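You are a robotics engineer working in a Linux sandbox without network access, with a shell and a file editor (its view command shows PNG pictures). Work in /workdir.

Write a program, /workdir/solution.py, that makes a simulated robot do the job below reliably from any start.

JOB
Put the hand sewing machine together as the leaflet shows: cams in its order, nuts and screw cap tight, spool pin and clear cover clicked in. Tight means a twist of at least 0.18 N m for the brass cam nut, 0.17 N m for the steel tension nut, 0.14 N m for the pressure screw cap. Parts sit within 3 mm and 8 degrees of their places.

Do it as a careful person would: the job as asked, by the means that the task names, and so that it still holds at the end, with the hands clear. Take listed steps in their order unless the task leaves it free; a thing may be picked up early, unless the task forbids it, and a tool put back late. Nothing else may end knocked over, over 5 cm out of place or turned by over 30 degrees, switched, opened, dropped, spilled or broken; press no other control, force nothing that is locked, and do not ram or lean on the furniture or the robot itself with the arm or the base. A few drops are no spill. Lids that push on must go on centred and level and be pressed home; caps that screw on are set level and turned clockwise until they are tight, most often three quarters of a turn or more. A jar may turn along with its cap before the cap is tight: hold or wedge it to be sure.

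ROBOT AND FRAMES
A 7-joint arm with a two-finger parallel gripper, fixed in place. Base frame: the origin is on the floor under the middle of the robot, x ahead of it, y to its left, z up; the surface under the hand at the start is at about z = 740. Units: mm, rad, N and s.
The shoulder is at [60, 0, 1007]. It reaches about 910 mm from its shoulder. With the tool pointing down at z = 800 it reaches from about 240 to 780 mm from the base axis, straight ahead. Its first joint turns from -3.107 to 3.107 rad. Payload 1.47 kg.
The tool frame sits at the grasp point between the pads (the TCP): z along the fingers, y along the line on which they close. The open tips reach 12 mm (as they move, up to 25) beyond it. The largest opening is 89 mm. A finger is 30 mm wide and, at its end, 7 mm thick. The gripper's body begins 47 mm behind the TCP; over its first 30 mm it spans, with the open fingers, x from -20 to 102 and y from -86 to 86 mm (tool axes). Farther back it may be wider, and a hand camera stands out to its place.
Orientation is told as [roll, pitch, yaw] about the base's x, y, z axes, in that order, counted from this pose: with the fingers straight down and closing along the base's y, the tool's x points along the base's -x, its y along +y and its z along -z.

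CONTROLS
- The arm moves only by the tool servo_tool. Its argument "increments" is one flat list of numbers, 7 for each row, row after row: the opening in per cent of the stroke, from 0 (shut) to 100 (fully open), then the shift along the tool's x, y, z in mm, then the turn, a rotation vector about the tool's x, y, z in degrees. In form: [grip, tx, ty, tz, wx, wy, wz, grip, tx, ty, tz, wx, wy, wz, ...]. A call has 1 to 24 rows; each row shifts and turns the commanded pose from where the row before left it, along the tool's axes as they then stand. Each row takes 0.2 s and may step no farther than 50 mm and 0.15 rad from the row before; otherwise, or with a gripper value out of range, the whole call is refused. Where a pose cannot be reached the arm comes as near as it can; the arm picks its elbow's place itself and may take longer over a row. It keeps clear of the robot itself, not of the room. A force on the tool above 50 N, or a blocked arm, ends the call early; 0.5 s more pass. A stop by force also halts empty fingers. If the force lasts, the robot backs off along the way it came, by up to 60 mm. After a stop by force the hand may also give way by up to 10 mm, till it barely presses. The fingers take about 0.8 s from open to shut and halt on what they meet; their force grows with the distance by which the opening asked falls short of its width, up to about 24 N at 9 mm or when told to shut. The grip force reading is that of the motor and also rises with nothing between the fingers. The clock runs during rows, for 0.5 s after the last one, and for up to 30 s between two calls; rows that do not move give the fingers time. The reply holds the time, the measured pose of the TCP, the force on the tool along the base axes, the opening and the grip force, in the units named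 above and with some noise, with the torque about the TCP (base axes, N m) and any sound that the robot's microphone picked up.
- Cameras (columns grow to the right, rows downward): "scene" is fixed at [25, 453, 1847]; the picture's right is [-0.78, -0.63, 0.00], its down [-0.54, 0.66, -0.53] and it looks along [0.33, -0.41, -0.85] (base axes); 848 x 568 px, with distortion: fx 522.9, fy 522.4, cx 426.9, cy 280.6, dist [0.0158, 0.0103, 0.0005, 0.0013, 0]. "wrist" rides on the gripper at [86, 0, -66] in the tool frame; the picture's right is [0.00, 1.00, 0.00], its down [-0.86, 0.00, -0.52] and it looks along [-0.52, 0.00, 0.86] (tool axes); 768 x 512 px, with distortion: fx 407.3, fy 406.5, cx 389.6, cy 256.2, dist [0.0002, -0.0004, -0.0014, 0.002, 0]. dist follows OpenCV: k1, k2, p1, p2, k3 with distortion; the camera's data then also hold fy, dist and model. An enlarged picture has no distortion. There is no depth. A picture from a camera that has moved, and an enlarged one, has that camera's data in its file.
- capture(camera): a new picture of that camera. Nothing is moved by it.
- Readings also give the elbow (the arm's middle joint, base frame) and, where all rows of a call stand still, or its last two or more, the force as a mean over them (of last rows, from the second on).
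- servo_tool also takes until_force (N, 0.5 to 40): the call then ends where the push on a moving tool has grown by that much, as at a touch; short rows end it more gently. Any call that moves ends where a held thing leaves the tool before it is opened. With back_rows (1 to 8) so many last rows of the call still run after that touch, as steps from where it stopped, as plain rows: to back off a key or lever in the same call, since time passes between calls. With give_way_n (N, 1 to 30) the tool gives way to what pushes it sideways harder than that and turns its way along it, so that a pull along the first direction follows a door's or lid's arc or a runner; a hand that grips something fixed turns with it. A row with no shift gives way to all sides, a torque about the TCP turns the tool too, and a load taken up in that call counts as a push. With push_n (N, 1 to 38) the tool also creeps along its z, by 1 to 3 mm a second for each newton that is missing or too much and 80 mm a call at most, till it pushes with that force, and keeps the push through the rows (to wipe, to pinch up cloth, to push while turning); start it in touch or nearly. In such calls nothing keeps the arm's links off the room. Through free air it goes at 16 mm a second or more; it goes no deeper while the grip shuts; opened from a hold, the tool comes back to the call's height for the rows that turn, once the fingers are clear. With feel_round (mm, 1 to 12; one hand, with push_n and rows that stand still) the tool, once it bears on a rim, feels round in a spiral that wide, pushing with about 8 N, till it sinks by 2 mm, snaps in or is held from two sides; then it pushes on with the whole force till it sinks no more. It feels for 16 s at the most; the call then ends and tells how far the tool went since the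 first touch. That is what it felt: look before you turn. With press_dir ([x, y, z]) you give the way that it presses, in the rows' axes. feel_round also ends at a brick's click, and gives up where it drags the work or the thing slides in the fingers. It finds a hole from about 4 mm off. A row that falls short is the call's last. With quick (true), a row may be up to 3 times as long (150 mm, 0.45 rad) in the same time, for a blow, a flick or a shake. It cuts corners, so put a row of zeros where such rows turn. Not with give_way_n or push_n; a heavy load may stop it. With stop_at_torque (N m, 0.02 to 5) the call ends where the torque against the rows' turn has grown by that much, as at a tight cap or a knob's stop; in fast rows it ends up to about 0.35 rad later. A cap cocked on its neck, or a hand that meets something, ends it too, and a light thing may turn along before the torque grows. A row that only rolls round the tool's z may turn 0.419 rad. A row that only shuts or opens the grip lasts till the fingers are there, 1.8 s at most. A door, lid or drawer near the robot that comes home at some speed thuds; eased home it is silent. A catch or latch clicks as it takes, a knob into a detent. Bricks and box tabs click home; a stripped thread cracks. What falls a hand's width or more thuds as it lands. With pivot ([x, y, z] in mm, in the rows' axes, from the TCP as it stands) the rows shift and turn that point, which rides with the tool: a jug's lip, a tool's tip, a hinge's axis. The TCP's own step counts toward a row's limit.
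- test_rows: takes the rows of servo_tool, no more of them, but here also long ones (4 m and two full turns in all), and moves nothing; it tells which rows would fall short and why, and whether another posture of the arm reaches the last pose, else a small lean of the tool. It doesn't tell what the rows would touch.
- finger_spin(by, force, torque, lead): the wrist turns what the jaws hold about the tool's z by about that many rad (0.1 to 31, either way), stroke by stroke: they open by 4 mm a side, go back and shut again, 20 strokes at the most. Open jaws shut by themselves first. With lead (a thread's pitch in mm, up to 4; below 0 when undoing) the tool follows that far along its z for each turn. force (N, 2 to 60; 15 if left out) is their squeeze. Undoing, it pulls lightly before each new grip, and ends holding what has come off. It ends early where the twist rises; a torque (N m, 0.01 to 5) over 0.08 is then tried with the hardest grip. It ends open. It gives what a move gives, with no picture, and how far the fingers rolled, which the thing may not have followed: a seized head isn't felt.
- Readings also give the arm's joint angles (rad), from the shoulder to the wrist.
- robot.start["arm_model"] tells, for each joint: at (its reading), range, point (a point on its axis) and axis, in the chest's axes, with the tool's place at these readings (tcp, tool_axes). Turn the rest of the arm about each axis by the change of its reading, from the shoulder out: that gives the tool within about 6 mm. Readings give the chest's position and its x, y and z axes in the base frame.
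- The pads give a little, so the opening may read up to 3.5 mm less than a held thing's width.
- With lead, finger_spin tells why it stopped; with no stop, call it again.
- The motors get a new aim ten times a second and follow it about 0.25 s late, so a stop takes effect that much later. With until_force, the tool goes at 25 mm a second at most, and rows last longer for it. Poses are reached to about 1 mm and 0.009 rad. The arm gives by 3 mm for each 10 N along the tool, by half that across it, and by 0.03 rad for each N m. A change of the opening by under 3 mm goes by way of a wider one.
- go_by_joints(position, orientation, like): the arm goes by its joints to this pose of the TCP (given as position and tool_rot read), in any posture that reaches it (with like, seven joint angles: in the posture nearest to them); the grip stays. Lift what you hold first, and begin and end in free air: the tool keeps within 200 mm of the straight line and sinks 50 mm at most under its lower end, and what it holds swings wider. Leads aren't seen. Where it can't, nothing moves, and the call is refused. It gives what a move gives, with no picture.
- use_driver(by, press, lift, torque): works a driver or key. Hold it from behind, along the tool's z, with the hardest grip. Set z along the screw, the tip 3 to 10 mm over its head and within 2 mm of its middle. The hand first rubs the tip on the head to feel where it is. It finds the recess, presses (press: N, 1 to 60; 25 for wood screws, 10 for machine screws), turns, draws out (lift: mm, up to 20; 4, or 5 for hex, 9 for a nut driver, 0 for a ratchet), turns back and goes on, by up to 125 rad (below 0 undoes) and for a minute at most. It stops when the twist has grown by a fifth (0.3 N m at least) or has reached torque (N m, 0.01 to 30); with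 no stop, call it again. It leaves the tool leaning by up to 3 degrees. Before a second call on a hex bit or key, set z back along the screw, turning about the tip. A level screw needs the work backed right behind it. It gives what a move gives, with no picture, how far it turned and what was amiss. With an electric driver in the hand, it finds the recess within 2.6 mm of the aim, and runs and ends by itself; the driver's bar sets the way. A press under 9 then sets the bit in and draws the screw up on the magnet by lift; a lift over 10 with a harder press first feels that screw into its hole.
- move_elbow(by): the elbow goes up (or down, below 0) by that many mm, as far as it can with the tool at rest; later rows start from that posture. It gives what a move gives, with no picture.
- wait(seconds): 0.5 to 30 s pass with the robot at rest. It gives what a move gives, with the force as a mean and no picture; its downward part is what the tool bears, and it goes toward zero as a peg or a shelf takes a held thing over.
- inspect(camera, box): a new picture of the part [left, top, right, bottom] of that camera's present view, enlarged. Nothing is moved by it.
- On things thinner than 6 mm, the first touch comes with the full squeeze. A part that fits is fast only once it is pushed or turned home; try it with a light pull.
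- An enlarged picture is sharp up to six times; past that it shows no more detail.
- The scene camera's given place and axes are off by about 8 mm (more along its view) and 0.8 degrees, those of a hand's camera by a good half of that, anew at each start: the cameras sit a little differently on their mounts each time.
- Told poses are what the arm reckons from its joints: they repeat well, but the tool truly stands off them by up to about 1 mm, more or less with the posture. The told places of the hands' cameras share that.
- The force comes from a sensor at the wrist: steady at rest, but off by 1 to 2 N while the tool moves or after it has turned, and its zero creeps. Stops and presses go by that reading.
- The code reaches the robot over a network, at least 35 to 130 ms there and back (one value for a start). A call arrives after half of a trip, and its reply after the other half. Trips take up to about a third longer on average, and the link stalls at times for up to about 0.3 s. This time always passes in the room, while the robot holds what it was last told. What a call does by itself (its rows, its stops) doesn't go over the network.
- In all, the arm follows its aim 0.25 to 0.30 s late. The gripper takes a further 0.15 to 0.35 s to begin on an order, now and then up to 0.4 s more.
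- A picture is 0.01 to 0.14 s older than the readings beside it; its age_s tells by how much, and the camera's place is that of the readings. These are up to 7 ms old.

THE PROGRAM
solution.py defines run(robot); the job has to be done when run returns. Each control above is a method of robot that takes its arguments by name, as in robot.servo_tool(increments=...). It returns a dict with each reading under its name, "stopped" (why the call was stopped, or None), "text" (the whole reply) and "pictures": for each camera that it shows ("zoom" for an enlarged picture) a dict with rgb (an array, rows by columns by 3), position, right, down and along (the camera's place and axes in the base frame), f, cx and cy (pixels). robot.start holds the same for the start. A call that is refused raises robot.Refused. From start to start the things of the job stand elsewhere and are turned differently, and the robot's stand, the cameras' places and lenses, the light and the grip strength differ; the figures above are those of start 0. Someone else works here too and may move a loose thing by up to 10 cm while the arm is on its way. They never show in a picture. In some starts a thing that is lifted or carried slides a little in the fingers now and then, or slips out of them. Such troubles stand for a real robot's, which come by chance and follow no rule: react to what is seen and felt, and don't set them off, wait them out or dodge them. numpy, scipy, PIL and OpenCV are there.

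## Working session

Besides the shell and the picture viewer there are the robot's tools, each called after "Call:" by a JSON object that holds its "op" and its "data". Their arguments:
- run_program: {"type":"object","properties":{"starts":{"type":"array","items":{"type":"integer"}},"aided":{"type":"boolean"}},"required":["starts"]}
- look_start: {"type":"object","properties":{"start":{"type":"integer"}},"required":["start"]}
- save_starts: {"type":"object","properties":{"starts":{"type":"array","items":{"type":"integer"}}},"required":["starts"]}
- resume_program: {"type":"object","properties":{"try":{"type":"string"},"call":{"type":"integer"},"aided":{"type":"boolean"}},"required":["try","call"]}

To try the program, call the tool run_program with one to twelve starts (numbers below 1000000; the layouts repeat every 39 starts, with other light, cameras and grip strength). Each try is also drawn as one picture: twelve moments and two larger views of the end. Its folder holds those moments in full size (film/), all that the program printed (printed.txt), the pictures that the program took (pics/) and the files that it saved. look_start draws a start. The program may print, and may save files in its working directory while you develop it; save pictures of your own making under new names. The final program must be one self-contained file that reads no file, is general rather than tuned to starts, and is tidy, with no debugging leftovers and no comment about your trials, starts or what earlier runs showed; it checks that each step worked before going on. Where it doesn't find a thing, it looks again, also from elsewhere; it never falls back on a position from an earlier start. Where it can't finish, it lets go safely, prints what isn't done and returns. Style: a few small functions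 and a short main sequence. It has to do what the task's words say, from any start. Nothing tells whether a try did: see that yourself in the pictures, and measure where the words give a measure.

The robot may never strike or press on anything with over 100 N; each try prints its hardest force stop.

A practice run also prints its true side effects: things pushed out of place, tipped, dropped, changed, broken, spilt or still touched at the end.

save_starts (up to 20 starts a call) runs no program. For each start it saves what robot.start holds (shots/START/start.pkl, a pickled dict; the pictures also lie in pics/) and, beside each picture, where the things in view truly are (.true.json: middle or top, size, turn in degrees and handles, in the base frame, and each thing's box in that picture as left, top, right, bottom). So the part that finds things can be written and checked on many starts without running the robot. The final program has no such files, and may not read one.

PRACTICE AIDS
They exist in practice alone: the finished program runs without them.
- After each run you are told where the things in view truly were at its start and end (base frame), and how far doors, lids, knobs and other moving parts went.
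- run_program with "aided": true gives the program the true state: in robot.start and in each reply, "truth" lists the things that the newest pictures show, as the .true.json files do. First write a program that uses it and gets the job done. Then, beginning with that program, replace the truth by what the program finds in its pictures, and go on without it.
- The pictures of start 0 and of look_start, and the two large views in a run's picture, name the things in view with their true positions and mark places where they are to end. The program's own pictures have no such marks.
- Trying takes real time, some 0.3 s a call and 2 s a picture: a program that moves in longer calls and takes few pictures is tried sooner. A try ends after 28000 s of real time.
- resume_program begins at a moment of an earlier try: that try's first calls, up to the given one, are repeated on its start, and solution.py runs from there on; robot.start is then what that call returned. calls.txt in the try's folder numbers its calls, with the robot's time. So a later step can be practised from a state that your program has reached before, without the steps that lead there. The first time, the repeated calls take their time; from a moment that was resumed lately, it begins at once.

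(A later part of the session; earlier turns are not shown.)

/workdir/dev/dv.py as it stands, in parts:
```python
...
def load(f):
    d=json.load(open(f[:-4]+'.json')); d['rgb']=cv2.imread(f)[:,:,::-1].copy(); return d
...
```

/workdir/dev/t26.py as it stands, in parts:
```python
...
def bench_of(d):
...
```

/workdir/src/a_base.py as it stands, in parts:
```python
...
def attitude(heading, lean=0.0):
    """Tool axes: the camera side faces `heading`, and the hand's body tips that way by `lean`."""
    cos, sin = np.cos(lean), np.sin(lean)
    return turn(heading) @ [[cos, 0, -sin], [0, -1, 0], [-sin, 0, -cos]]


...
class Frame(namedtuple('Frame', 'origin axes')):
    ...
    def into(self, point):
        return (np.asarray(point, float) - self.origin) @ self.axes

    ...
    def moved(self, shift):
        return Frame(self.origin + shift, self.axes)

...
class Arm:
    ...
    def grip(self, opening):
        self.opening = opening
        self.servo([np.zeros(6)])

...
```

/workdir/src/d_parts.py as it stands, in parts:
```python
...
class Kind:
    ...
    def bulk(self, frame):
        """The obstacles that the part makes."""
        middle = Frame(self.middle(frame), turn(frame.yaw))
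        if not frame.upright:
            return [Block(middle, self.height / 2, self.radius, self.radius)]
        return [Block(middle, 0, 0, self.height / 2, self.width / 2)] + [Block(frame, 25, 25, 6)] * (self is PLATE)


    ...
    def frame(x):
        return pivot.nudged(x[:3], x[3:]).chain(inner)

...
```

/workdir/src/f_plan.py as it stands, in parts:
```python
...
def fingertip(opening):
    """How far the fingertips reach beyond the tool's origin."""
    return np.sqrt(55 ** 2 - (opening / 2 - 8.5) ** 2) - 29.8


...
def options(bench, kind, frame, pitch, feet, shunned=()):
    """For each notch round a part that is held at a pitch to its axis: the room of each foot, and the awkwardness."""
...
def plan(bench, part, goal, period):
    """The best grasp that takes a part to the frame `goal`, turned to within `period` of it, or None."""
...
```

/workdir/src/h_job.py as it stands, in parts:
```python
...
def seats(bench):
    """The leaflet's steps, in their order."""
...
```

```bash
cd /workdir; cat src/f_plan.py src/g_skills.py src/h_job.py
```

```text
# ---------------------------------------------------------------- choosing grasps and routes

Grasp = namedtuple('Grasp', 'start hold goal')  # the part's frame where it lies, within the tool's, and where it is to go
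GAP = 7.0                           # the fingers open this much wider than a part
WRIST = 2.6                         # the hand turns this far either way
LEAN = 1.05                         # and leans this far
NOTCH = QUARTER / 9
LINKS = np.array([(0, -38, 36), (0, 0, 36), (0, 45, 36), (40, 48, 34), (80, 35, 36), (125, 12, 42), (170, 0, 47), (250, 0, 48),
                  (250, 60, 48)])   # spheres that cover the forearm: how far behind the wrist joint, how far right, radius


def fingertip(opening):
    """How far the fingertips reach beyond the tool's origin."""
    return np.sqrt(55 ** 2 - (opening / 2 - 8.5) ** 2) - 29.8


def hand(opening):
    """Spheres that cover the hand, as rows of centre and radius in the tool frame."""
    tip, y = fingertip(opening), opening / 2
    half = [(x, y + 3.5, tip - z, 3.5) for x in (-11.5, -4, 4, 11.5) for z in (3.5, 13)]
    half += [(x, y + 7.5, tip - z, 7.5) for x in (-8, 8) for z in (27, 40)]
    half += [(0, y + 26, tip - 62, 18), (0, 40, -67, 20), (0, 12, -67, 20), (0, 25, -110, 38), (82, 6, -74, 22),
             (55, 0, -100, 20), (-40, 15, -132, 30), (0, 0, -180, 50), (0, 0, -250, 56)]
    return np.concatenate([half, np.multiply(half, [1, -1, 1, 1])])


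def clearance(blocks, spheres, points, heading, lean, reserve=0):
    """The room between each block and the arm with the tool at each point; far below zero where the arm cannot do it."""
    axes, (wrist, forearm, _) = attitude(heading, lean), skeleton(points, heading, lean)
    right = unit(np.cross(axes[:, 2], points - wrist))
    links = wrist[:, None] - LINKS[:, :1] * forearm[:, None] + LINKS[:, 1:2] * right[:, None]
    centres = np.concatenate([points[:, None] + spheres[:, :3] @ axes.T, links], 1)
    room = np.min([block.distance(centres) - np.r_[spheres[:, 3], LINKS[:, 2]] for block in blocks], 2)
    span = np.linalg.norm(wrist - SHOULDER, axis=1)
    return np.where((SHORTEST < span) & (span < LONGEST - reserve) & (np.abs(heading - azimuth(wrist)) < WRIST), room, -99)


def pose_for(frame, hold):
    """The tool's pose that has a held part at `frame`."""
    heading, lean = bearing(frame.axes @ hold.axes.T, azimuth(frame.origin))
    return frame.origin - attitude(heading, lean) @ hold.origin, heading, lean


def options(bench, kind, frame, pitch, feet, shunned=()):
    """For each notch round a part that is held at a pitch to its axis: the room of each foot, and the awkwardness."""
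    foot = kind.foot(frame)         # the fingertips may come closer to what the part rests on
    near = [block._replace(height=block.height - 2 * (abs(block.frame.origin[2] + block.height - foot[2]) < 1.5))
            for block in bench.obstacles() + bench.floors() if block.distance(foot + 100 * UP) < 300]
    room, cost, spheres = np.full((36, len(feet)), -99.0), np.zeros((36, 1)), hand(kind.width + GAP)
    square_to_it = kind is not PLATE and frame.slope < 0.1 and bench.in_recess(frame.origin)
    for notch in range(0, 36, 9 if square_to_it else 1):
        axes = frame.axes @ attitude(notch * NOTCH, pitch)
        heading, lean = bearing(axes, azimuth(frame.origin))
        if abs(lean) < LEAN and abs(axes[2, 1]) < 0.09:
            room[notch] = clearance(near, spheres, frame.origin - feet @ axes.T, heading, lean, 10).min(0)
            cost[notch] = 0.1 * (heading - azimuth(frame.origin)) ** 2 + 2 * sum(abs(wrap(heading - h)) < 0.5 for h in shunned)
    return room, cost


def plan(bench, part, goal, period):
    """The best grasp that takes a part to the frame `goal`, turned to within `period` of it, or None."""
    kind, best = part.kind, (-np.inf, None)
    starts = [part.frame] + [part.frame.nudged([0, 0, kind.height], [0, np.pi, 0])] * (kind is HANDLE)
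    depths = (0, kind.grip[1] - kind.grip[0]) if part.frame.axes[2, 2] > 0.7 else (3, 3 + kind.radius / 5)
    shifts, depths = np.array(list(product([0, -4, 4, -8, 8, -11, 11], np.linspace(*depths, 4)))).T
    allowed = (np.arange(36)[:, None, None] - np.arange(36)[:, None]) % max(round(period / NOTCH), 1) == 0
    ways = []
    for pitch, k in product(np.arange(-32, 32) * np.pi / 32, range(len(starts))):
        leans = np.abs(abs(pitch) - np.array([starts[k].slope, goal.slope]))
        ways.append((2 * leans.sum() + 0.1 * np.ptp(leans), pitch, k))
    for price, pitch, k in sorted(ways):
        if best[0] > 5.5 - price or price > 4 * LEAN:
            break
        feet = np.c_[shifts, 0 * shifts, fingertip(kind.width) - depths] - kind.grip[1] * attitude(0, pitch)[2]
        first_room, first_cost = options(bench, kind, starts[k], pitch, feet, part.shunned)
        last_room, last_cost = options(bench, kind, goal, pitch, feet)
        room = np.minimum(first_room[:, None], last_room + 2)
        merit = np.minimum(room, 4.5) + np.clip(room - 4.5, 0, 10) / 50 + depths / (depths.max() + 1) - 0.08 * np.abs(shifts)
        merit = np.where(allowed & (room > 1), merit - first_cost[:, None] - last_cost - price, -np.inf)
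        first, last, foot = np.unravel_index(merit.argmax(), merit.shape)
        if merit.max() > best[0]:
            best = (merit.max(), Grasp(starts[k], Frame(feet[foot], attitude(first * NOTCH, pitch).T),
                                       Frame(goal.origin, goal.axes @ turn((last - first) * NOTCH))))
    return best[1]


def profile(blocks, spheres, corners):
    """The lowest safe poses along straight lines through `corners`, closer together near the ends; None if there are none."""
    marks = np.r_[0, np.cumsum(np.linalg.norm(np.diff(corners, axis=0) * [1, 1, 0, 130, 130], axis=1) + 1e-6)]
    ways = marks[-1] * (1 - np.cos(np.linspace(0, np.pi, int(marks[-1] / 32) + 2))) / 2
    poses = np.transpose([np.interp(ways, marks, values) for values in corners.T])
    levels = corners[-1, 2] + 15 * np.arange((corners[:, 2].min() - corners[-1, 2]) // 15, (TRAVEL + 40 - corners[-1, 2]) / 15)
    first, last = (clearance(blocks, spheres, pose[None, :3], *pose[3:]) for pose in corners[[0, -1]])
    free = np.array([(clearance(blocks, spheres, grid(*pose[:2, None], 0)[0] + levels[:, None] * UP, *pose[3:])
                      > np.clip(np.minimum(first + 0.4 * way, last + 0.4 * (marks[-1] - way)) - 1, 1, 20)).all(0)
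                     for way, pose in zip(ways, poses)])
    lowest = np.pad(free.argmax(1), 1, 'edge')
    lowest = np.max([lowest[:-2], lowest[1:-1], lowest[2:]], 0)
    lowest = np.minimum(np.maximum.accumulate(lowest), np.maximum.accumulate(lowest[::-1])[::-1])
    poses[:, 2] = np.maximum(levels[lowest], np.where(ways < 20, corners[0, 2] + 20, 0))
    return np.r_[corners[:1], poses, corners[-1:]] if free[np.arange(len(free)), lowest].all() else None


def route(bench, part, start, end):
    """Poses that carry a part from one pose to another, lifting it no more than is needed; None if there are none."""
    load = part.hold.out(np.r_[part.kind.edges[::9, 0], [[0, 0, 0]]])
    spheres = np.r_[hand(part.kind.width), np.c_[load, 0 * load[:, 0]]]
    blocks = [block for block in bench.obstacles() if block.height != TRAY_RIM] + [box(bench.machine, *BENCH, TRAY_RIM)]
    blocks += [block._replace(height=block.height - 12, rounding=block.rounding + 100) for other in bench.loose
               if other.frame and other.kind.height > 20 for block in other.kind.bulk(other.frame)]  # it may have been moved
    start, end = np.r_[start], np.r_[end]
    detours = [[end + np.r_[bench.machine.axes @ turn(k * np.pi / 4) @ [160, 0, 0], (start - end)[3:] / 4]] for k in range(8)]
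    routes = [profile(blocks, spheres, np.array([start, *via, end])) for via in [[], *detours]]
    return min((poses for poses in routes if poses is not None), default=None,
               key=lambda poses: np.linalg.norm(np.diff(poses[:, :3], axis=0), axis=1) @ (poses[1:, 2] - TABLE))


# ---------------------------------------------------------------- handling a part

def holding(arm, kind):
    return -4 - 4 * (kind in CAMS) < arm.width - kind.width < 2 and arm.opening < arm.width


def check_hold(arm, part):
    if not holding(arm, part.kind):
        raise Failed(f'the {part.kind.name} is not in the fingers')


def sight(bench, part, grasp):
    """Hover over a part, and measure it from close by."""
    arm, kind, (point, heading, lean) = bench.arm, part.kind, pose_for(grasp.start, grasp.hold)
    arm.rise()
    arm.opening = kind.width + GAP
    if not arm.travel(point + 85 * UP, heading, lean):
        raise Failed(f'the arm did not get to the {kind.name}')
    spread = (10, 10, 0, 0, 0, 0.15 * bool(kind.period or not grasp.start.upright))
    frame, support = bench.refit(kind, arm.look_at(kind.middle(grasp.start), 22 + kind.size), grasp.start, spread)
    if support < LIKELY:
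        raise Failed(f'the {kind.name} is not where it was seen')
    return frame


def take(bench, part, grasp):
    """Close the fingers on a part."""
    arm, kind = bench.arm, part.kind
    part.guesses.insert(0, part.frame)
    part.shunned.append(pose_for(grasp.start, grasp.hold)[1])
    frame = sight(bench, part, grasp)
    point, heading, lean = pose_for(frame, grasp.hold)
    above = frame.out(kind.edges[:, 0])[:, 2].max() + 12 + fingertip(kind.width) * np.cos(lean) + 15 * abs(np.sin(lean))
    if arm.steer([*point[:2], above], heading, lean, until_force=8):
        arm.advance((point[2] - arm.tool.origin[2]) * UP, 5)
    if arm.tool.origin[2] > point[2] + min(2 + kind.height / 8, 5):
        raise Failed(f'the way to the {kind.name} is blocked')
    arm.grip(0)
    check_hold(arm, part)
    part.hold, part.frame = Frame(arm.tool.into(frame.origin) * [1, 0, 1], grasp.hold.axes), None
    part.guesses[0] = frame
    part.shunned.pop()


def feel_hold(arm, part):
    """Measure the hold anew, since a part may slide in the fingers. Too little shows of the pin for that."""
    kind, expected = part.kind, arm.tool.chain(part.hold)
    if kind is PIN:
        return
    pivot = Frame(expected.out(0, 0, kind.grip[1]), turn(arm.heading))
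    view = arm.look_at(expected.out(0, 0, min(kind.height / 2, 25)), 40)
    slide = 5 + 0.3 * (kind.height if expected.upright else kind.width)
    frame, support = locate(kind, view, expected, pivot, (4, 0.9, slide, 0, 0.22, 0.15 * bool(kind.period or not expected.upright)))
    if support > LIKELY:
        part.hold = arm.tool.relate(frame)


def present(bench, part, goal, way):
    """Carry a part to `goal`, which lies in free air, arriving against the direction `way`."""
    arm, pose = bench.arm, pose_for(goal.moved(8 * way), part.hold)
    poses = route(bench, part, (arm.point, arm.heading, arm.lean), pose)
    arrived = arm.travel(*pose) if poses is None else arm.follow(poses[1:])
    if arrived and holding(arm, part.kind):
        feel_hold(arm, part)
        arrived = arm.steer(*pose_for(goal, part.hold))
    check_hold(arm, part)
    if not arrived:
        raise Failed(f'the {part.kind.name} could not be carried there')


def release(arm, part):
    arm.grip(max(arm.width, part.kind.width) + GAP - 1)
    arm.move(arm.point + 24 * UP, step=12)
    part.hold = None


def put_down(bench, part, frame):
    """Set a held part down gently at a frame."""
    present(bench, part, frame.moved(18 * UP), UP)
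    bench.arm.advance(-22 * UP, 3)
    release(bench.arm, part)
    part.guesses.insert(0, frame)


def let_go(bench, part):
    """Put back what is still held, and take the hand away."""
    arm = bench.arm
    if part.hold and holding(arm, part.kind):
        try:
            put_down(bench, part, part.guesses[0])
        except Failed:
            arm.advance(-400 * UP * holding(arm, part.kind), 3)
    release(arm, part)
    arm.rise()
    part.frame = None


# ---------------------------------------------------------------- fitting the parts
# A seat has the frame that its part is to have, and these lengths along that frame's axis: `mouth`, where the part's
# foot meets the post or hole, and `slack`, how far short of its place the part may be let go.

Seat = namedtuple('Seat', 'kind frame mouth slack fasten')
ATTEMPTS = 9                        # at each step


def lift_of(arm, part, seat):
    """How far the held part is short of its seat."""
    return seat.frame.into(arm.tool.out(part.hold.origin))[2]


def thread_on(arm, part, seat, feel):
    """Slide a part on to its post or into its hole, feeling that far round where it catches; True if it went."""
    inward, lift = -seat.frame.axes[:, 2], np.inf
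    while lift_of(arm, part, seat) < lift - 2:
        arm.advance(inward * (lift_of(arm, part, seat) - max(seat.slack - 5, -1)), 6)
        lift = lift_of(arm, part, seat)
        if holding(arm, part.kind) and lift > seat.slack and not arm.snapped:
            arm.press(inward, 8, feel_round=feel)
        check_hold(arm, part)
        if lift_of(arm, part, seat) <= seat.slack or arm.snapped:
            return arm.snapped or np.hypot(*seat.frame.into(arm.tool.out(part.hold.origin))[:2]) < 2 + feel
    return False


def click(arm, part, seat):
    """Press a part home till it is heard to snap in."""
    for force in (18, 28):
        if not arm.snapped:
            arm.press(-UP, force)
    return arm.snapped


def tighten(arm, part, seat):
    """Run a nut down in light strokes, and tighten it with the full grip."""
    kind, ahead, lift = part.kind, azimuth(seat.frame.origin), max(lift_of(arm, part, seat), 0)
    for _ in range(26):
        arm.grip(kind.width + 6)
        arm.move(seat.frame.out(0, 0, lift + kind.grip[0] + 1 + fingertip(kind.width)), lean=0)
        arm.roll(ahead + 1.9, 0.41)
        arm.grip(kind.width - 5.5)
        if not holding(arm, kind):
            break
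        if not arm.roll(ahead - 1.5, 0.41, stop_at_torque=0.11):
            arm.grip(0)
            if not arm.roll(arm.heading - 0.8, 0.05, stop_at_torque=TIGHT):
                return True
        lift = max(lift - (ahead + 1.9 - arm.heading) / (2 * np.pi), 0)
    return False


def seats(bench):
    """The leaflet's steps, in their order."""
    steps = [(CASE, (*WELL, 39), 54.7, 14.5, None), (BOBBIN, (*WELL, 42), 55, 12.5, None), (PLATE, (*WELL, 54.7), BED, 2, None)]
    steps += [(kind, (SHAFT, 0, 225 + 8 * k), 277, 3, None) for k, kind in enumerate(bench.cams)]
    steps += [(BRASS_NUT, (SHAFT, 0, 265), 277, 7.5, tighten), (COVER, (SHAFT, 0, 225), 277, 4, click),
              (DISC, (TENSION, 0, 226), 262, 8, None), (DISC, (TENSION, 0, 231), 262, 7.5, None),
              (CUP, (TENSION, 0, 235), 262, 3, None), (CAP, (STUD, 0, 225.5), 237, 6, tighten),
              (STEEL_NUT, (TENSION, 0, 251), 262, 7.5, tighten), (PIN, (PIN_HOLE, 0, 214), 225, 4.5, click),
              (FELT, (PIN_HOLE, 0, 225), 291, 14, None), (SPOOL, (PIN_HOLE, 0, 230), 291, 4, None)]
    upright = [Seat(kind, bench.machine.nudged(place, np.zeros(3)), top - place[2], *rest) for kind, place, top, *rest in steps]
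    return upright + [Seat(HANDLE, bench.machine.nudged([197.5, -58, 140.7], [0, QUARTER, 0]), 51, 2, None)]


def on_post(seat, frame):
    """How far short of its seat a part is that sits on its post or in its hole; None if it is elsewhere."""
    x, y, lift = seat.frame.into(frame.origin)
    return lift if np.hypot(x, y) < 4 and -2.8 < lift < seat.mouth and frame.axes[:, 2] @ seat.frame.axes[:, 2] > 0.9 else None


def look_on_post(bench, seat, view=None):
    """The best fit of a part on its post, and its support."""
    kind, frame = seat.kind, seat.frame
    view = view or bench.peer(frame.out(0, 0, (seat.mouth + kind.height) / 2), 10 + kind.radius + (seat.mouth + kind.height) / 3)
    frame, support = bench.vet(kind, view, *locate(kind, view, frame, frame, (1.9, 1.9, seat.mouth, 0, 0, kind.period / 2)))
    return frame, support * (on_post(seat, frame) is not None)


def search(bench, part, seat):
    """Fits of a missing part: on its post, where it last lay, where the table has changed, and at the other guesses."""
    kind = part.kind
    frame, support = look_on_post(bench, seat)
    yield frame, support * (support > CLEAR or part.fast)
    yield bench.examine(kind, part.guesses[0])
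    for place, lookouts in bench.changes(kind):
        yield bench.scrutinise(kind, place, lookouts)
    for frame in part.guesses[-7:]:
        yield bench.examine(kind, frame)


def grasp_for(bench, part, seat):
    """A grasp that takes a part to its seat, or None after moving the part to where it is easier to grasp."""
    kind, goal = part.kind, seat.frame.moved(max(seat.slack - 4, 1) * seat.frame.axes[:, 2])
    grasp = plan(bench, part, goal, kind.period)
    if grasp:
        return grasp
    for rest, place in product([*kind.rests, part.frame.slope], bench.free_spots()):
        grasp = plan(bench, part, kind.resting(place, azimuth(place), rest), 0)
        if grasp:
            take(bench, part, grasp)
            return put_down(bench, part, grasp.goal)
    raise Failed(f'the {kind.name} cannot be grasped')


def install(bench, part, seat, grasp):
    """Take a part, fit it, let it go, and look where it is."""
    arm, kind, outward = bench.arm, part.kind, seat.frame.axes[:, 2]
    take(bench, part, grasp)
    goal, lift = Frame(seat.frame.origin, grasp.goal.axes), on_post(seat, part.guesses[0])
    for feel in (3, 4, 6):
        if lift is None or feel > 3:
            present(bench, part, goal.moved((seat.mouth + 9) * outward), outward)
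        else:
            arm.steer(*pose_for(goal.moved((lift + 2 * bool(kind.period)) * outward), part.hold), until_force=10)
        if thread_on(arm, part, seat, feel):
            break
        arm.advance((seat.mouth + 17 - lift_of(arm, part, seat)) * outward, 15)
    else:
        raise Failed(f'the {kind.name} does not go on')
    part.fast = bool(seat.fasten and seat.fasten(arm, part, seat))
    release(arm, part)
    arm.move(within_reach(arm.point + 60 * UP, arm.heading, arm.lean))
    view = arm.look_at(kind.middle(seat.frame), 25 + kind.radius + kind.height / 3)
    part.frame = best_of([look_on_post(bench, seat, view)])


def in_place(part, seat):
    lift, period = on_post(seat, part.frame), part.kind.period
    askew = period and abs(wrap(part.frame.yaw - seat.frame.yaw, period))
    return lift is not None and lift < 2.8 and askew < 0.1 and (part.fast or not seat.fasten)


def do_step(bench, seat):
    """Work at one step of the leaflet until its part is seen to be in place."""
    part = next(part for part in bench.loose if part.kind is seat.kind)
    bench.arm.heard = ''
    for _ in range(ATTEMPTS):
        try:
            part.frame = part.frame or best_of(search(bench, part, seat), SURE + 0.1 * len(part.shunned))
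            if not part.frame:
                raise Failed(f'the {part.kind.name} was not found')
            if in_place(part, seat):
                bench.loose.remove(part)
                bench.fixed += part.kind.bulk(seat.frame)[:1]
                return True
            grasp = grasp_for(bench, part, seat)
            if grasp:
                install(bench, part, seat, grasp)
        except Failed as trouble:
            print(f'trying again: {trouble}')
            let_go(bench, part)
    return False


def run(robot):
    arm = Arm(robot)
    try:
        bench = Bench(arm)
        steps = seats(bench)
        while steps and do_step(bench, steps[0]):
            steps.pop(0)
        print('not fitted: ' + ', '.join(seat.kind.name for seat in steps) if steps else 'the machine is put together')
    except (Failed, robot.Refused) as trouble:
        print(f'the machine is not put together: {trouble}')
    arm.rise()
```

```bash
cd /workdir; cat dev/tail.py; cat dev/ev.py; cat dev/mock.py
```

```text
# ======================= development only =======================
import time, pickle, traceback, sys
np.set_printoptions(suppress=True, precision=1, linewidth=200)
PROBE=False; LOG = open('log.txt', 'w'); SHOTS = []; STATE = dict(truth={}, t=0, t0=time.time(), call=0, n=0)
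NAME={'bobbin':'orange bobbin','cover plate':'bobbin cover plate','clear cover':'clear cam cover','screw cap':'pressure screw cap','spool felt':'red spool felt','thread spool':'teal thread spool','crank handle':'wooden crank handle'}
def tn(k): return NAME.get(k.name,k.name.replace(' cam',' stitch cam') if k.name.endswith('cam') else k.name)
def log(*a): print('%6.1f #%d'%(STATE['t'],STATE['call']),*a,file=LOG,flush=True)
class Spy:
    def __init__(s,r): s.r=r; s.start=r.start; s.Refused=r.Refused
    def __getattr__(s,n):
        def f(**k):
            try: r=getattr(s.r,n)(**k)
            except s.Refused as e: log('REFUSED',n,str(e)[:200]); raise
            STATE['call']+=1; STATE['t']=r.get('time_s',STATE['t'])
            if r.get('pictures'): STATE['truth']=r.get('truth',[])
            if 'position' in r:
                t=[l for l in r['text'].split('\n')[8:] if not l.startswith(('chest','joint','elbow','stops so'))]
                t=' / '.join(t).replace("the force on the tool changed by as much as was asked; the commanded pose now lies on the row's line, as far along as the tool got",'touch').replace('; the commanded pose is now the measured one','')
                o={a:b for a,b in k.items() if a not in('increments','position','orientation','like','press_dir')}
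                log('   .',n[:5],len(k.get('increments',[]))//7,o or '',np.array(r['position']),'F',np.array(r['wrist_force']),'Tz',r['wrist_torque'][2],'w',r['gripper_width'],r['grip_force'],'j',np.array(r['joint angles']),'|',t[:260])
            return r
        return f
def spy(name):
    def wrap_(g):
        inner=globals()[name]; globals()[name]=lambda *a,**k: g(inner,*a,**k)
    return wrap_
@spy('locate')
def _(f,kind,view,expected,pivot,spread,*a,**k):
    t0=time.process_time(); out=f(kind,view,expected,pivot,spread,*a,**k); fr,sup=out[:2]; who=sys._getframe(2).f_code.co_name
    if 'quiet' in STATE: STATE['quiet'].append(view); return out
    STATE['n']+=1
    if who=='refit': who=sys._getframe(3).f_code.co_name
    d=(fr.origin-expected.origin)@pivot.axes; rv=np.degrees(Rotation.from_matrix(fr.axes@expected.axes.T).as_rotvec()@pivot.axes)
    tt=[t for t in STATE['truth'] if t['name'].startswith(tn(kind))]; tr=''
    if tt:
        t=min(tt,key=lambda t:np.linalg.norm(fr.origin-t['centre'])); tr='truth-fit %s tilt %s'%((np.array(t['centre'])-fr.out(0,0,kind.height/2))@pivot.axes,t.get('tilt'))
    log('LOC',STATE['n'],who,kind.name,'d',d,'rot',rv,'sup %.2f'%sup,tr,'cpu %.1f'%(time.process_time()-t0))
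    im=view.rgb.copy()
    for F,c in((expected,(255,0,0)),(fr,(0,255,0))):
        for p in view.pixel(kind.outline(F,view.eye.origin)[:,0]): cv2.circle(im,(int(np.clip(p[0],-99,999)*16),int(np.clip(p[1],-99,999)*16)),30,c,-1,cv2.LINE_AA,4)
    im=cv2.resize(im,(384,256),interpolation=cv2.INTER_AREA)
    for c,w in(((0,0,0),3),((255,255,0),1)): cv2.putText(im,'%d #%d %s %s %.2f'%(STATE['n'],STATE['call'],who,kind.name,sup),(2,14),0,0.5,c,w,cv2.LINE_AA)
    cv2.imwrite('loc_%03d_%s_%s.jpg'%(STATE['n'],who,kind.name.replace(' ','')),im[:,:,::-1])
    pickle.dump(dict(kind=kind.name,tool=tuple(view.tool),eye=tuple(view.eye),expected=tuple(expected),pivot=tuple(pivot),spread=spread,found=tuple(fr),sup=sup,truth=tt,call=STATE['call'],who=who,white=STATE.get('white'),n=STATE['n'],
        pic=dict(png=cv2.imencode('.png',view.rgb)[1],f=view.focal[0],cx=view.centre[0],cy=view.centre[1])),open('loc_%03d.pkl'%STATE['n'],'wb'))
    return out
@spy('plan')
def _(f,bench,part,*a,**k):
    t0=time.process_time(); g=f(bench,part,*a,**k); s=None
    if g:
        p0,p1=pose_for(g.start,g.hold),pose_for(g.goal,g.hold); s='h %.2f lean %.2f -> h %.2f lean %.2f foot %s'%(p0[1]-azimuth(p0[0]),p0[2],p1[1]-azimuth(p1[0]),p1[2],g.hold.origin)
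    log('PLAN',part.kind.name,bench.machine.into(part.frame.origin),'zaxis %.1f'%part.frame.axes[2,2],s,'cpu %.1f'%(time.process_time()-t0)); return g
@spy('route')
def _(f,bench,part,*a,**k):
    t0=time.process_time(); g=f(bench,part,*a,**k)
    log('ROUTE',g is not None and 'top %.0f len %.0f'%(g[:,2].max()-TABLE,np.linalg.norm(np.diff(g[:,:3],axis=0),axis=1).sum()),'cpu %.1f'%(time.process_time()-t0)); return g
@spy('do_step')
def _(f,bench,seat):
    log('=== STEP',seat.kind.name,'real %d'%(time.time()-STATE['t0'])); STATE['bench']=bench
    if PROBE: log('PROBE before'); look_on_post(bench,seat)
    ok=f(bench,seat)
    if PROBE and ok: log('PROBE after'); look_on_post(bench,seat)
    return ok
@spy('let_go')
def _(f,bench,part):
    log('FAILED',sys.exc_info()[1]); return f(bench,part)
@spy('lift_of')
def _(f,arm,part,seat):
    v=f(arm,part,seat)
    if STATE.get('lift')!=(STATE['call']): log('     lift %.1f xy'%v,seat.frame.into(arm.tool.out(part.hold.origin))[:2])
    STATE['lift']=STATE['call']; return v
_arrive=Arm.arrive
def arrive(self,point,heading,lean):
    e=self.tool.origin-point; a=np.degrees(Rotation.from_matrix(self.tool.axes@attitude(heading,lean).T).magnitude())
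    if np.linalg.norm(e)>2 or a>1.2: log('     astray',e,'deg %.1f'%a)
    return _arrive(self,point,heading,lean)
Arm.arrive=arrive
_study=Bench.study
def study(self,views):
    _study(self,views); STATE['white']=self.white; STATE['views']=views
    log('STUDY',self.machine.origin,'%.2f'%np.degrees(self.machine.yaw),self.arm.mount.origin,[c.name[0] for c in self.cams])
Bench.study=study
_stock=Bench.take_stock
def stock(self):
    _stock(self); views=STATE['views']
    log('STOCK',[(p.kind.name,p.frame and self.machine.into(p.frame.origin)[:2].round().tolist()) for p in self.loose])
    pickle.dump(dict(machine=tuple(self.machine),sheet=tuple(self.sheet),trays=[tuple(t) for t in self.trays],mount=tuple(self.arm.mount),white=self.white,tools=[tuple(v.tool) for v in views],loose=[(p.kind.name,p.frame and tuple(p.frame)) for p in self.loose]),open('study.pkl','wb'))
    im=np.nan_to_num(mosaic(views,self.machine.out(grid(np.arange(-500,620,1.2),np.arange(340,-250,-1.2),14)))).clip(0,255).astype(np.uint8)
    for p in self.loose:
        if p.frame:
            q=self.machine.into(p.frame.origin); q=(int((q[0]+500)/1.2),int((340-q[1])/1.2)); cv2.circle(im,q,2,(255,0,255),-1); cv2.putText(im,p.kind.name[:9],(q[0]-20,q[1]-16),0,0.38,(0,0,255),1,cv2.LINE_AA)
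    cv2.imwrite('study.jpg',im[:,:,::-1])
Bench.take_stock=stock
_changes=Bench.changes
def changes(self,kind):
    c=_changes(self,kind); log('CHANGES',[self.machine.into(p).round().tolist() for p,_ in c]); return c
_scr=Bench.scrutinise
def scrutinise(self,kind,place,lk):
    t0=time.process_time(); STATE['quiet']=[]; f,s=_scr(self,kind,place,lk); q=STATE.pop('quiet'); STATE['n']+=1
    tt=[t for t in STATE['truth'] if t['name'].startswith(tn(kind))]
    log('SCRUT',STATE['n'],kind.name,lk,f and self.machine.into(kind.middle(f)),f and 'slope %.0f'%np.degrees(f.slope),'sup %.2f'%s,[(self.machine.into(t['centre']).round().tolist(),t.get('tilt')) for t in tt],'cpu %.1f'%(time.process_time()-t0))
    ims=[]
    for v in q[:3]:
        im=v.rgb.copy()
        for p in v.pixel(kind.outline(f,v.eye.origin)[:,0]) if f else []: cv2.circle(im,(int(np.clip(p[0],-99,999)),int(np.clip(p[1],-99,999))),1,(0,255,0),-1)
        ims.append(cv2.resize(im,(384,256),interpolation=cv2.INTER_AREA))
    cv2.imwrite('loc_%03d_scrut_%s.jpg'%(STATE['n'],kind.name.replace(' ','')),np.hstack(ims)[:,:,::-1]); return f,s
Bench.scrutinise=scrutinise
Bench.changes=changes
_run=run
def run(robot):
    try: _run(Spy(robot))
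    except Exception: log(traceback.format_exc()); print(traceback.format_exc()[-600:])
    b=STATE.get('bench'); log('END real %d'%(time.time()-STATE['t0']),b and [p.kind.name for p in b.loose])
import sys,re
# events: lines before each FAILED
n=int(sys.argv[2]) if len(sys.argv)>2 else 3; pat=sys.argv[3] if len(sys.argv)>3 else ''
L=open(f'/workdir/runs/{sys.argv[1]}/log.txt').read().split('\n'); seen={}
for i,l in enumerate(L):
    if 'FAILED' in l and pat in l:
        m=l.split('FAILED')[1]; seen[m]=seen.get(m,0)+1
        if seen[m]>2 or ('grasped' in m and seen[m]>1): continue
        for k in L[max(i-n,0):i+1]: print(re.sub(r' +',' ',re.sub(r'Tz \S+|cpu \S+','',k))[:230])
        print()
from dv import *
import t26
exec(source())
st=pickle.load(open('shots/0/start.pkl','rb'))
class Robot:
    start=st; Refused=KeyError
    def __init__(s): s.p=np.array(st['position'],float); s.R=Rotation.from_euler('xyz',st['tool_rot']).as_matrix()@np.diag([-1.,1,-1]); s.w=88.8; s.j=st['joint angles'][6]; s.n=0
    def rep(s,stop=None): s.n+=1; return dict(position=s.p.tolist(),tool_rot=Rotation.from_matrix(s.R@np.diag([-1.,1,-1])).as_euler('xyz').tolist(),gripper_width=s.w,grip_force=24,stopped=stop,text='heard: snap',wrist_force=[0,0,0],wrist_torque=[0,0,0],**{'joint angles':[0]*6+[s.j]},pictures=dict(wrist=st['pictures']['wrist'],zoom=st['pictures']['wrist']))
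    def servo_tool(s,increments,**k):
        for r in np.reshape(increments,(-1,7)):
            assert np.linalg.norm(r[1:4])<=50 and np.linalg.norm(r[4:])<=(24.0 if abs(r[1:6]).max()<1e-9 else 8.59),r
            s.p=s.p+s.R@r[1:4]; s.R=s.R@Rotation.from_rotvec(r[4:],degrees=True).as_matrix(); s.j+=np.radians(r[6]); s.w=max(r[0]*.888,CUR[0])
        return s.rep('torque' if 'stop_at_torque' in k else None)
    def go_by_joints(s,position,orientation,like): s.p=np.array(position); s.R=Rotation.from_euler('xyz',orientation).as_matrix()@np.diag([-1.,1,-1]); s.j=like[6]; return s.rep()
    def wait(s,**k): return s.rep()
    def capture(s,**k): return s.rep()
    def inspect(s,camera,box): assert 0<=box[0]<box[2]<=768 and 0<=box[1]<box[3]<=512,box; return s.rep()
CUR=[0]
def init(B,arm):
    M,S,TR,F=t26.R['runs/014_start0']
    B.arm=arm; B.machine=Frame(*M); B.sheet=Frame(*S); B.trays=[Frame(*t) for t in TR]; B.loose=[Part(k) for k in KINDS]; B.fixed=[]; B.cams=CAMS; B.white=np.zeros(3)
    for p,f in zip(B.loose,F): p.guesses=[Frame(*f)]
    B.take_stock(); B.first_views=B.look_around(); print(B.changes(PLATE))
Bench.__init__=init; _l=locate; _p=take
def locate(kind,view,expected,*a):
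    t=time.time(); out=_l(kind,view,expected,*a); T.append(time.time()-t); return (expected,1.0,*out[2:])
def take(b,part,g): CUR[0]=part.kind.width; return _p(b,part,g)
discord=lambda *a:np.zeros(1); T=[]
r=Robot(); run(r); print('calls',r.n,'locate s',np.round(T,1))
```

```bash
cd /workdir; export OMP_NUM_THREADS=1; cat dev/t26.py | head -40; (timeout 500 python3 dev/t26.py 0 > /tmp/a0.txt 2>&1 &  timeout 500 python3 dev/t26.py 1 > /tmp/a1.txt 2>&1; wait); tail -15 /tmp/a0.txt | cut -c1-250; tail -15 /tmp/a1.txt | cut -c1-250
```

```text
from dv import *
exec(source())
R={**pickle.load(open('dev/det0.pkl','rb')),**pickle.load(open('dev/det1.pkl','rb'))}
order=[CAMS[i] for i in (0,4,2,3,1)]
def bench_of(d):
    M,S,TR,F=R[d]
    B=Bench.__new__(Bench); B.machine=Frame(*M); B.sheet=Frame(*S); B.trays=[Frame(*t) for t in TR]; B.loose=[Part(k) for k in KINDS]; B.fixed=[]; B.cams=order
    for p,f in zip(B.loose,F):
        p.frame=Frame(*f) if f else None
        if p.kind.perch:
            height, radius = (15, 19) if p.kind is PIN else (p.kind.perch, 10)
            B.fixed.append(Block(Frame(B.on_floor(p.frame.origin), np.eye(3)), 0, 0, height, radius))
    return B
if __name__=='__main__':
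  for i,d in enumerate(sorted(R)):
    if i%2!=int(sys.argv[1]): continue
    B=bench_of(d); out=[]; tp=[]; tr=[]; tops=[]
    for seat in seats(B):
        kind=seat.kind; part=next(p for p in B.loose if p.kind is kind)
        goal=seat.frame.moved(max(seat.slack-4,1)*seat.frame.axes[:,2])
        t0=time.time(); g=plan(B,part,goal,kind.period); tp.append(time.time()-t0); tag=''
        if not g:
            tag='*%s'%B.machine.into(part.frame.origin)[:2].round()
            for rest,place in product(kind.rests[:2],B.free_spots()):
                g=plan(B,part,kind.resting(place,azimuth(place),rest),0)
                if g: break
            if g:
                part.frame=g.goal; g=plan(B,part,goal,kind.period)
                if not g: tag+='NO2'
        if not g: out.append(f'NONE {seat.kind.name}{tag}')
        else:
            p0=pose_for(g.start,g.hold); o=seat.frame.axes[:,2]; p1=pose_for(Frame(seat.frame.origin+(seat.mouth+17)*o,g.goal.axes),g.hold)
            if tag or abs(p0[2])>.01 or abs(p1[2])>.01: out.append(f'{seat.kind.name[:3]}{seat.kind.name[-2:]}{tag} {p0[2]:.1f}/{p1[2]:.1f}')
            part.hold,part.frame=g.hold,None
            t0=time.time(); r=route(B,part,p0,p1); tr.append(time.time()-t0)
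            tops.append('--' if r is None else '%.0f'%(r[:,2].max()-max(p0[0][2],p1[0][2])))
        B.loose.remove(part); B.fixed+=kind.bulk(seat.frame)[:1]
    print(d[9:],'plan %.1f route %.1f'%(max(tp),max(tr)),', '.join(out),'\n     ',' '.join(tops),flush=True)
      15 15 15 15 15 15 15 15 15 15 15 15 15 15 15 15 15 15 0
start6 plan 2.1 route 1.1 bobse 0.2/0.2, bobin 0.3/0.3, covte 0.3/0.3, bluam -0.2/-0.2, yelam -0.2/-0.2, gream -0.1/-0.1 
      30 15 15 15 15 15 15 15 15 15 15 15 15 15 15 15 15 15 0
start8 plan 2.0 route 1.1 bobse 0.2/0.2, bobin 0.6/0.6, covte 0.3/0.3, braut -0.3/-0.3, sprup -0.2/-0.2, spoin -0.1/-0.1 
      15 15 15 15 15 15 15 15 15 15 15 15 15 15 15 15 15 15 0
start13 plan 1.9 route 1.0 bobse 0.2/0.2, bobin 0.3/0.3, covte 0.3/0.3 
      15 15 15 15 15 15 15 15 15 15 15 15 15 15 15 15 15 15 0
start21 plan 2.0 route 1.0 bobse 0.2/0.2, bobin 0.3/0.3, covte 0.3/0.3, steut -0.1/-0.1 
      15 15 15 15 15 15 15 15 15 15 15 15 15 15 15 15 15 15 0
start27 plan 1.9 route 1.0 bobse 0.2/0.2, bobin 0.3/0.3, covte 0.3/0.3, redam 0.2/0.2, braut 0.1/0.1 
      15 15 15 15 15 15 15 15 15 15 15 15 15 15 15 15 15 15 0
start35 plan 1.9 route 0.9 bobse 0.2/0.2, bobin 0.2/0.2, covte 0.3/0.3 
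      15 30 15 15 15 15 15 15 15 15 15 15 15 15 15 15 15 15 0
start24 plan 1.8 route 0.9 bobse 0.2/0.2, bobin 0.3/0.3, covte 0.3/0.3 
      15 15 15 15 15 15 15 15 15 15 15 15 15 15 15 15 15 15 0
      15 30 15 15 15 15 15 15 15 15 15 15 15 15 15 15 15 15 0
start5 plan 2.3 route 1.1 bobse 0.2/0.2, bobin 0.3/0.3, covte 0.3/0.3 
      15 15 15 15 15 15 15 15 15 15 15 15 15 15 15 15 15 15 0
start7 plan 2.3 route 1.1 bobse 0.2/0.2, bobin 0.2/0.2, covte 0.3/0.3, cleer -0.2/-0.2, sprup 0.2/0.2, steut -0.1/-0.1 
      15 15 15 15 15 15 15 15 15 15 15 15 15 15 15 15 15 15 0
start9 plan 2.0 route 1.0 bobse 0.2/0.2, bobin 0.3/0.3, covte 0.3/0.3, spoin -0.1/-0.1, throl -0.3/-0.3 
      15 15 15 15 15 15 15 15 15 15 15 15 15 15 15 15 15 15 0
start16 plan 2.3 route 1.0 bobse 0.2/0.2, bobin 0.2/0.2, covte 0.3/0.3, yelam -0.1/-0.1, NONE white cam*[-17. 276.], braut -0.4/-0.4, spoin -0.1/-0.1 
      15 30 15 15 15 15 15 15 15 15 15 15 15 15 15 15 15 0
start22 plan 1.9 route 1.0 bobse 0.2/0.2, bobin 0.3/0.3, covte 0.3/0.3, sprup -0.1/-0.1, steut 0.1/0.1 
      30 15 15 15 15 15 15 15 15 15 15 15 15 15 15 15 15 15 0
start33 plan 2.0 route 0.9 bobse 0.2/0.2, bobin 0.3/0.3, covte 0.3/0.3 
      15 15 15 15 15 15 15 15 15 15 15 15 15 15 15 15 15 15 0
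start37 plan 2.1 route 0.9 bobse 0.2/0.2, bobin 0.3/0.3, covte 0.3/0.3, yelam -0.1/-0.1, steut -0.2/-0.2 
      30 15 15 15 15 15 15 15 15 15 15 15 15 15 15 15 15 15 0
```

```bash
cd /workdir; export OMP_NUM_THREADS=1; grep -h NONE /tmp/a0.txt /tmp/a1.txt | cut -c1-250; ls shots/16 shots/16/pics; python3 - <<'E'
import json,glob
for f in glob.glob('/workdir/shots/16/pics/*scene*.true.json'):
    t=json.load(open(f))
    for k in (t if isinstance(t,list) else t.get('things',t)):
        print(k['name'],k.get('centre'))
E
cat dev/dv.py
```

```text
start16 plan 2.3 route 1.0 bobse 0.2/0.2, bobin 0.2/0.2, covte 0.3/0.3, yelam -0.1/-0.1, NONE white cam*[-17. 276.], braut -0.4/-0.4, spoin -0.1/-0.1 
shots/16:
pics
start.pkl

shots/16/pics:
000_scene.json
000_scene.png
000_scene.true.json
000_wrist.json
000_wrist.png
000_wrist.true.json
bobbin case [142.0, 564.0, 756.0]
orange bobbin [312.0, 248.0, 746.0]
bobbin cover plate [175.0, 631.0, 758.0]
blue stitch cam [-5.0, 670.0, 744.0]
yellow stitch cam [43.0, 732.0, 744.0]
red stitch cam [-47.0, 571.0, 744.0]
white stitch cam [573.0, 645.0, 744.0]
green stitch cam [84.0, 532.0, 753.0]
tension disc [513.0, 91.0, 758.0]
tension disc [558.0, 136.0, 758.0]
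spring cup [148.0, 392.0, 748.0]
red spool felt [603.0, 182.0, 758.0]
teal thread spool [712.0, 183.0, 777.0]
wooden crank handle [572.0, 32.0, 761.0]
brass cam nut [838.0, 144.0, 747.0]
clear cam cover [663.0, 122.0, 779.0]
import sys,pickle,time,glob,json,os
sys.path.insert(0,'/workdir/dev')
import numpy as np, cv2
np.set_printoptions(suppress=True,precision=2,linewidth=170)
def load(f):
    d=json.load(open(f[:-4]+'.json')); d['rgb']=cv2.imread(f)[:,:,::-1].copy(); return d
def sheet(ims,cols,out):
    h=max(i.shape[0] for i in ims); w=max(i.shape[1] for i in ims); rows=(len(ims)+cols-1)//cols
    M=np.zeros((rows*h,cols*w,3),np.uint8)
    for k,i in enumerate(ims): M[k//cols*h:k//cols*h+i.shape[0],k%cols*w:k%cols*w+i.shape[1]]=i
    cv2.imwrite(out,M[:,:,::-1],[1,88])
def u8(x): return np.ascontiguousarray(np.clip(np.nan_to_num(x),0,255).astype(np.uint8))
def label(im,t,at=(2,12),col=(255,255,0),s=0.4):
    cv2.putText(im,t,at,0,s,(0,0,0),3,cv2.LINE_AA); cv2.putText(im,t,at,0,s,col,1,cv2.LINE_AA); return im
def dots(im,q,col=(0,255,0),r=10):
    for p in np.reshape(q,(-1,2)): cv2.circle(im,(int(p[0]*16),int(p[1]*16)),r,col,-1,cv2.LINE_AA,4)
    return im
def source(*names): return ''.join(open(f).read() for f in sorted(glob.glob('/workdir/src/*.py')) if not names or os.path.basename(f)[0] in names)
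def mount0(G): return G['Frame'](np.array([86,0,-66.4]),G['Rotation'].from_matrix(np.array([[0,1,0],[-.856,0,-.517],[-.517,0,.856]]).T).as_matrix())
def views(d,mount=None,G=None):
    m=json.load(open(d+'/truth.json'))['meta']; fs=sorted(glob.glob(d+'/pics/*_wrist.png'))[1:]
    return [G['View'](load(f),G['Frame'](np.array(k[0]),np.array(k[1])),mount or mount0(G)) for f,k in zip(fs,m)]
def surveys(G):
    for d,(m,M) in pickle.load(open('/workdir/dev/cal1.pkl','rb')).items():
        yield d,views('/workdir/'+d,G['Frame'](*m),G),G['Frame'](*M),json.load(open('/workdir/'+d+'/truth.json'))['truth']
```

```bash
cd /workdir; export OMP_NUM_THREADS=1; timeout 550 python3 dev/mock.py 2>&1 | tail -20 | cut -c1-300
```

```text
Traceback (most recent call last):
  File "/workdir/dev/mock.py", line 29, in <module>
    r=Robot(); run(r); print('calls',r.n,'locate s',np.round(T,1))
               ~~~^^^
  File "<string>", line 1366, in run
  File "/workdir/dev/mock.py", line 23, in init
    B.take_stock(); B.first_views=B.look_around(); print(B.changes(PLATE))
                                  ~~~~~~~~~~~~~^^
  File "<string>", line 808, in look_around
AttributeError: 'Bench' object has no attribute 'lookouts'
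```

```bash
cd /workdir; export OMP_NUM_THREADS=1; cat > dev/t60.py <<'E'
from dv import *
import t26
from t26 import *
d=[k for k in R if k.endswith('start16')][0]
B=bench_of(d)
for seat in seats(B):
    kind=seat.kind; part=next(p for p in B.loose if p.kind is kind)
    if kind.name=='white cam':
        goal=seat.frame.moved(max(seat.slack-4,1)*seat.frame.axes[:,2])
        print(part.frame.origin, B.machine.origin, np.degrees(B.machine.yaw), part.frame.yaw-B.machine.yaw)
        for pitch in np.arange(-11,12)*np.pi/32:
            shifts, depths = np.array(list(product([0, -4, 4, -8, 8, -11, 11], np.linspace(0,2.5, 4)))).T
            feet = np.c_[shifts, 0 * shifts, fingertip(kind.width) - depths] - kind.grip[1] * attitude(0, pitch)[2]
            r,c=options(B,kind,part.frame,pitch,feet); r2,c2=options(B,kind,goal,pitch,feet)
            print('%.2f'%pitch,'first',np.round(r.max(1)[r.max(1)>-90],1),np.nonzero(r.max(1)>-90)[0],'last max',r2.max().round(1))
        break
    B.loose.remove(part); B.fixed+=kind.bulk(seat.frame)[:1]
print([(p.kind.name,B.machine.into(p.frame.origin).round()) for p in B.loose])
E
python3 dev/t60.py
```

```text
[573.5  644.41 740.19] [390.07 437.48 740.19] -45.079766439639464 0.5235987755982987
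-1.08 first [] [] last max -99.0
-0.98 first [-36.6 -45.4 -50.  -49.1 -49.4 -40.7 -42.2 -55.6 -52.9] [ 3  4  5  6  7  8  9 10 11] last max 8.1
-0.88 first [-28.1 -37.7 -42.5 -46.4 -47.9 -36.3 -44.4 -54.7 -56. ] [ 3  4  5  6  7  8  9 10 11] last max 8.4
-0.79 first [-22.2 -30.  -32.  -38.4 -42.7 -37.7 -40.6 -52.3] [ 3  4  5  6  7  8  9 10] last max 8.7
-0.69 first [-21.2 -24.8 -20.1 -33.2 -39.7 -36.9 -34.7 -49.8] [ 3  4  5  6  7  8  9 10] last max 8.9
-0.59 first [-21.7 -11.2 -19.9 -25.  -28.8 -31.7] [4 5 6 7 8 9] last max 9.1
-0.49 first [-11.5 -11.6 -15.8 -19.5] [5 6 7 8] last max 9.3
-0.39 first [] [] last max 9.5
-0.29 first [] [] last max 9.7
-0.20 first [] [] last max 9.8
-0.10 first [] [] last max 9.9
0.00 first [] [] last max 10.1
0.10 first [] [] last max 9.9
0.20 first [] [] last max 9.8
0.29 first [] [] last max 9.7
0.39 first [] [] last max 9.5
0.49 first [] [] last max 9.3
0.59 first [-23.] [22] last max 9.1
0.69 first [-21.2 -24.8 -49.8] [21 22 28] last max 8.9
0.79 first [-22.2 -30.  -52.3] [21 22 28] last max 8.7
0.88 first [-28.1 -37.7 -54.7 -56. ] [21 22 28 29] last max 8.4
0.98 first [-36.6 -45.4 -55.6 -52.9] [21 22 28 29] last max 8.1
1.08 first [] [] last max -99.0
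[('green cam', array([-283., -148.,    9.])), ('white cam', array([-17., 276.,   0.])), ('brass cam nut', array([525., 110.,   0.])), ('clear cover', array([417., -31.,   9.])), ('tension disc', array([333., -94.,  16.])), ('tension disc', array([ 333., -158.,   16.])), ('spring cup', array([-139., -203.,    0.])), ('screw cap', array([-374.,  -37.,    9.])), ('steel tension nut', array([181., 141.,   0.])), ('spool pin', array([415.,  99.,   9.])), ('spool felt', array([332., -29.,  16.])), ('thread spool', array([407.,  49.,   9.])), ('crank handle', array([ 397., -157.,   20.]))]
```

Call:
{"op": "look_start", "data": {"start": 16}}

```text
time_s: 0.0
position: [330.3, 350.5, 1187.4]
tool_rot: [0.0, 0.0, -0.002]
wrist_force: [0.0, 0.0, 0.0]
wrist_torque: [0.0, 0.0, 0.0]
gripper_width: 88.9
grip_force: 0.0
joint angles: [0.899, -0.038, 0.014, 1.445, 0.0, 1.735, -2.227]
elbow: [84.9, 32.9, 1301.9]
chest position: [0.0, -0.1, 1007.1]
chest axes: [[1.0, 0.0, 0.0], [0.0, 1.0, 0.0], [0.0, 0.0, 1.0]]
pictures: runs/028_start16/pics/000_scene.png, runs/028_start16/pics/000_wrist.png
```

View /workdir/runs/028_start16/pics/000_scene.png

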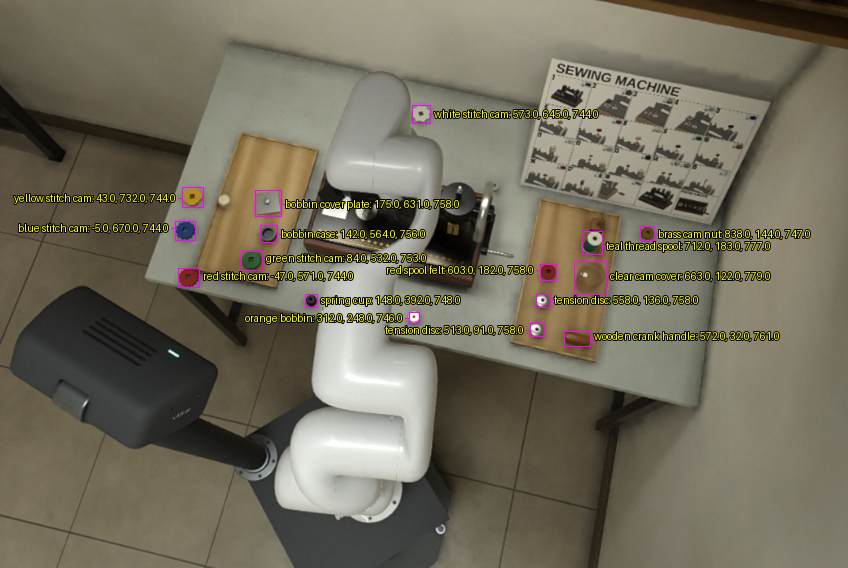

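```bash
cd /workdir; export OMP_NUM_THREADS=1; python3 - <<'E'
import json,glob,numpy as np
for s in range(39):
    T={}
    for f in glob.glob(f'/workdir/shots/{s}/pics/*.true.json'):
        t=json.load(open(f))
        for k in (t if isinstance(t,list) else t.get('things',t)):
            T[(k['name'],tuple(k['centre']))]=k
    far=[(n,c,round(np.hypot(c[0]-60,c[1]))) for n,c in T if np.hypot(c[0]-60,c[1])>735 and not any(w in n for w in('leaflet','tray','machine','table'))]
    print(s,len(T),[(n[:10],[int(v) for v in c[:2]],d) for n,c,d in far])
E
cat > /tmp/old16.py <<'E'
import sys; sys.path.insert(0,'/workdir/dev')
import dv,glob
dv.source=lambda *a: ''.join(open(f).read() for f in sorted(glob.glob('/workdir/old/src_026/*.py')))
from t26 import *
d=[k for k in R if k.endswith('start16')][0]
B=bench_of(d)
for seat in seats(B):
    kind=seat.kind; part=next(p for p in B.loose if p.kind is kind)
    if kind.name=='white cam':
        goal=seat.frame.moved(max(seat.slack-4,1)*seat.frame.axes[:,2]); print(plan(B,part,goal,kind.period)); break
    B.loose.remove(part); B.fixed+=kind.bulk(seat.frame)[:1]
E
python3 /tmp/old16.py
```

```text
0 16 []
1 16 [('orange bob', [492, 627], 761)]
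2 16 []
3 16 []
4 16 [('yellow sti', [543, 582], 756)]
5 16 []
6 16 [('blue stitc', [332, 692], 744), ('yellow sti', [142, 753], 757)]
7 16 []
8 16 [('orange bob', [191, 790], 801), ('spring cup', [509, 605], 753), ('brass cam ', [799, 95], 745)]
9 16 [('teal threa', [565, -584], 772)]
10 16 [('yellow sti', [193, 802], 813), ('white stit', [355, 674], 736), ('green stit', [31, 741], 742)]
11 16 []
12 16 []
13 16 []
14 16 []
15 16 []
16 16 [('white stit', [573, 645], 824), ('brass cam ', [838, 144], 791)]
17 16 []
18 16 []
19 16 []
20 16 []
21 16 []
22 16 []
23 16 []
24 16 []
25 16 [('yellow sti', [759, 256], 744)]
26 16 [('yellow sti', [633, 482], 749)]
27 16 []
28 16 []
29 16 [('teal threa', [563, -591], 776)]
30 16 [('green stit', [798, 122], 748)]
31 16 []
32 16 [('orange bob', [738, 298], 741)]
33 16 []
34 16 []
35 16 []
36 16 []
37 16 []
38 16 []
None
```

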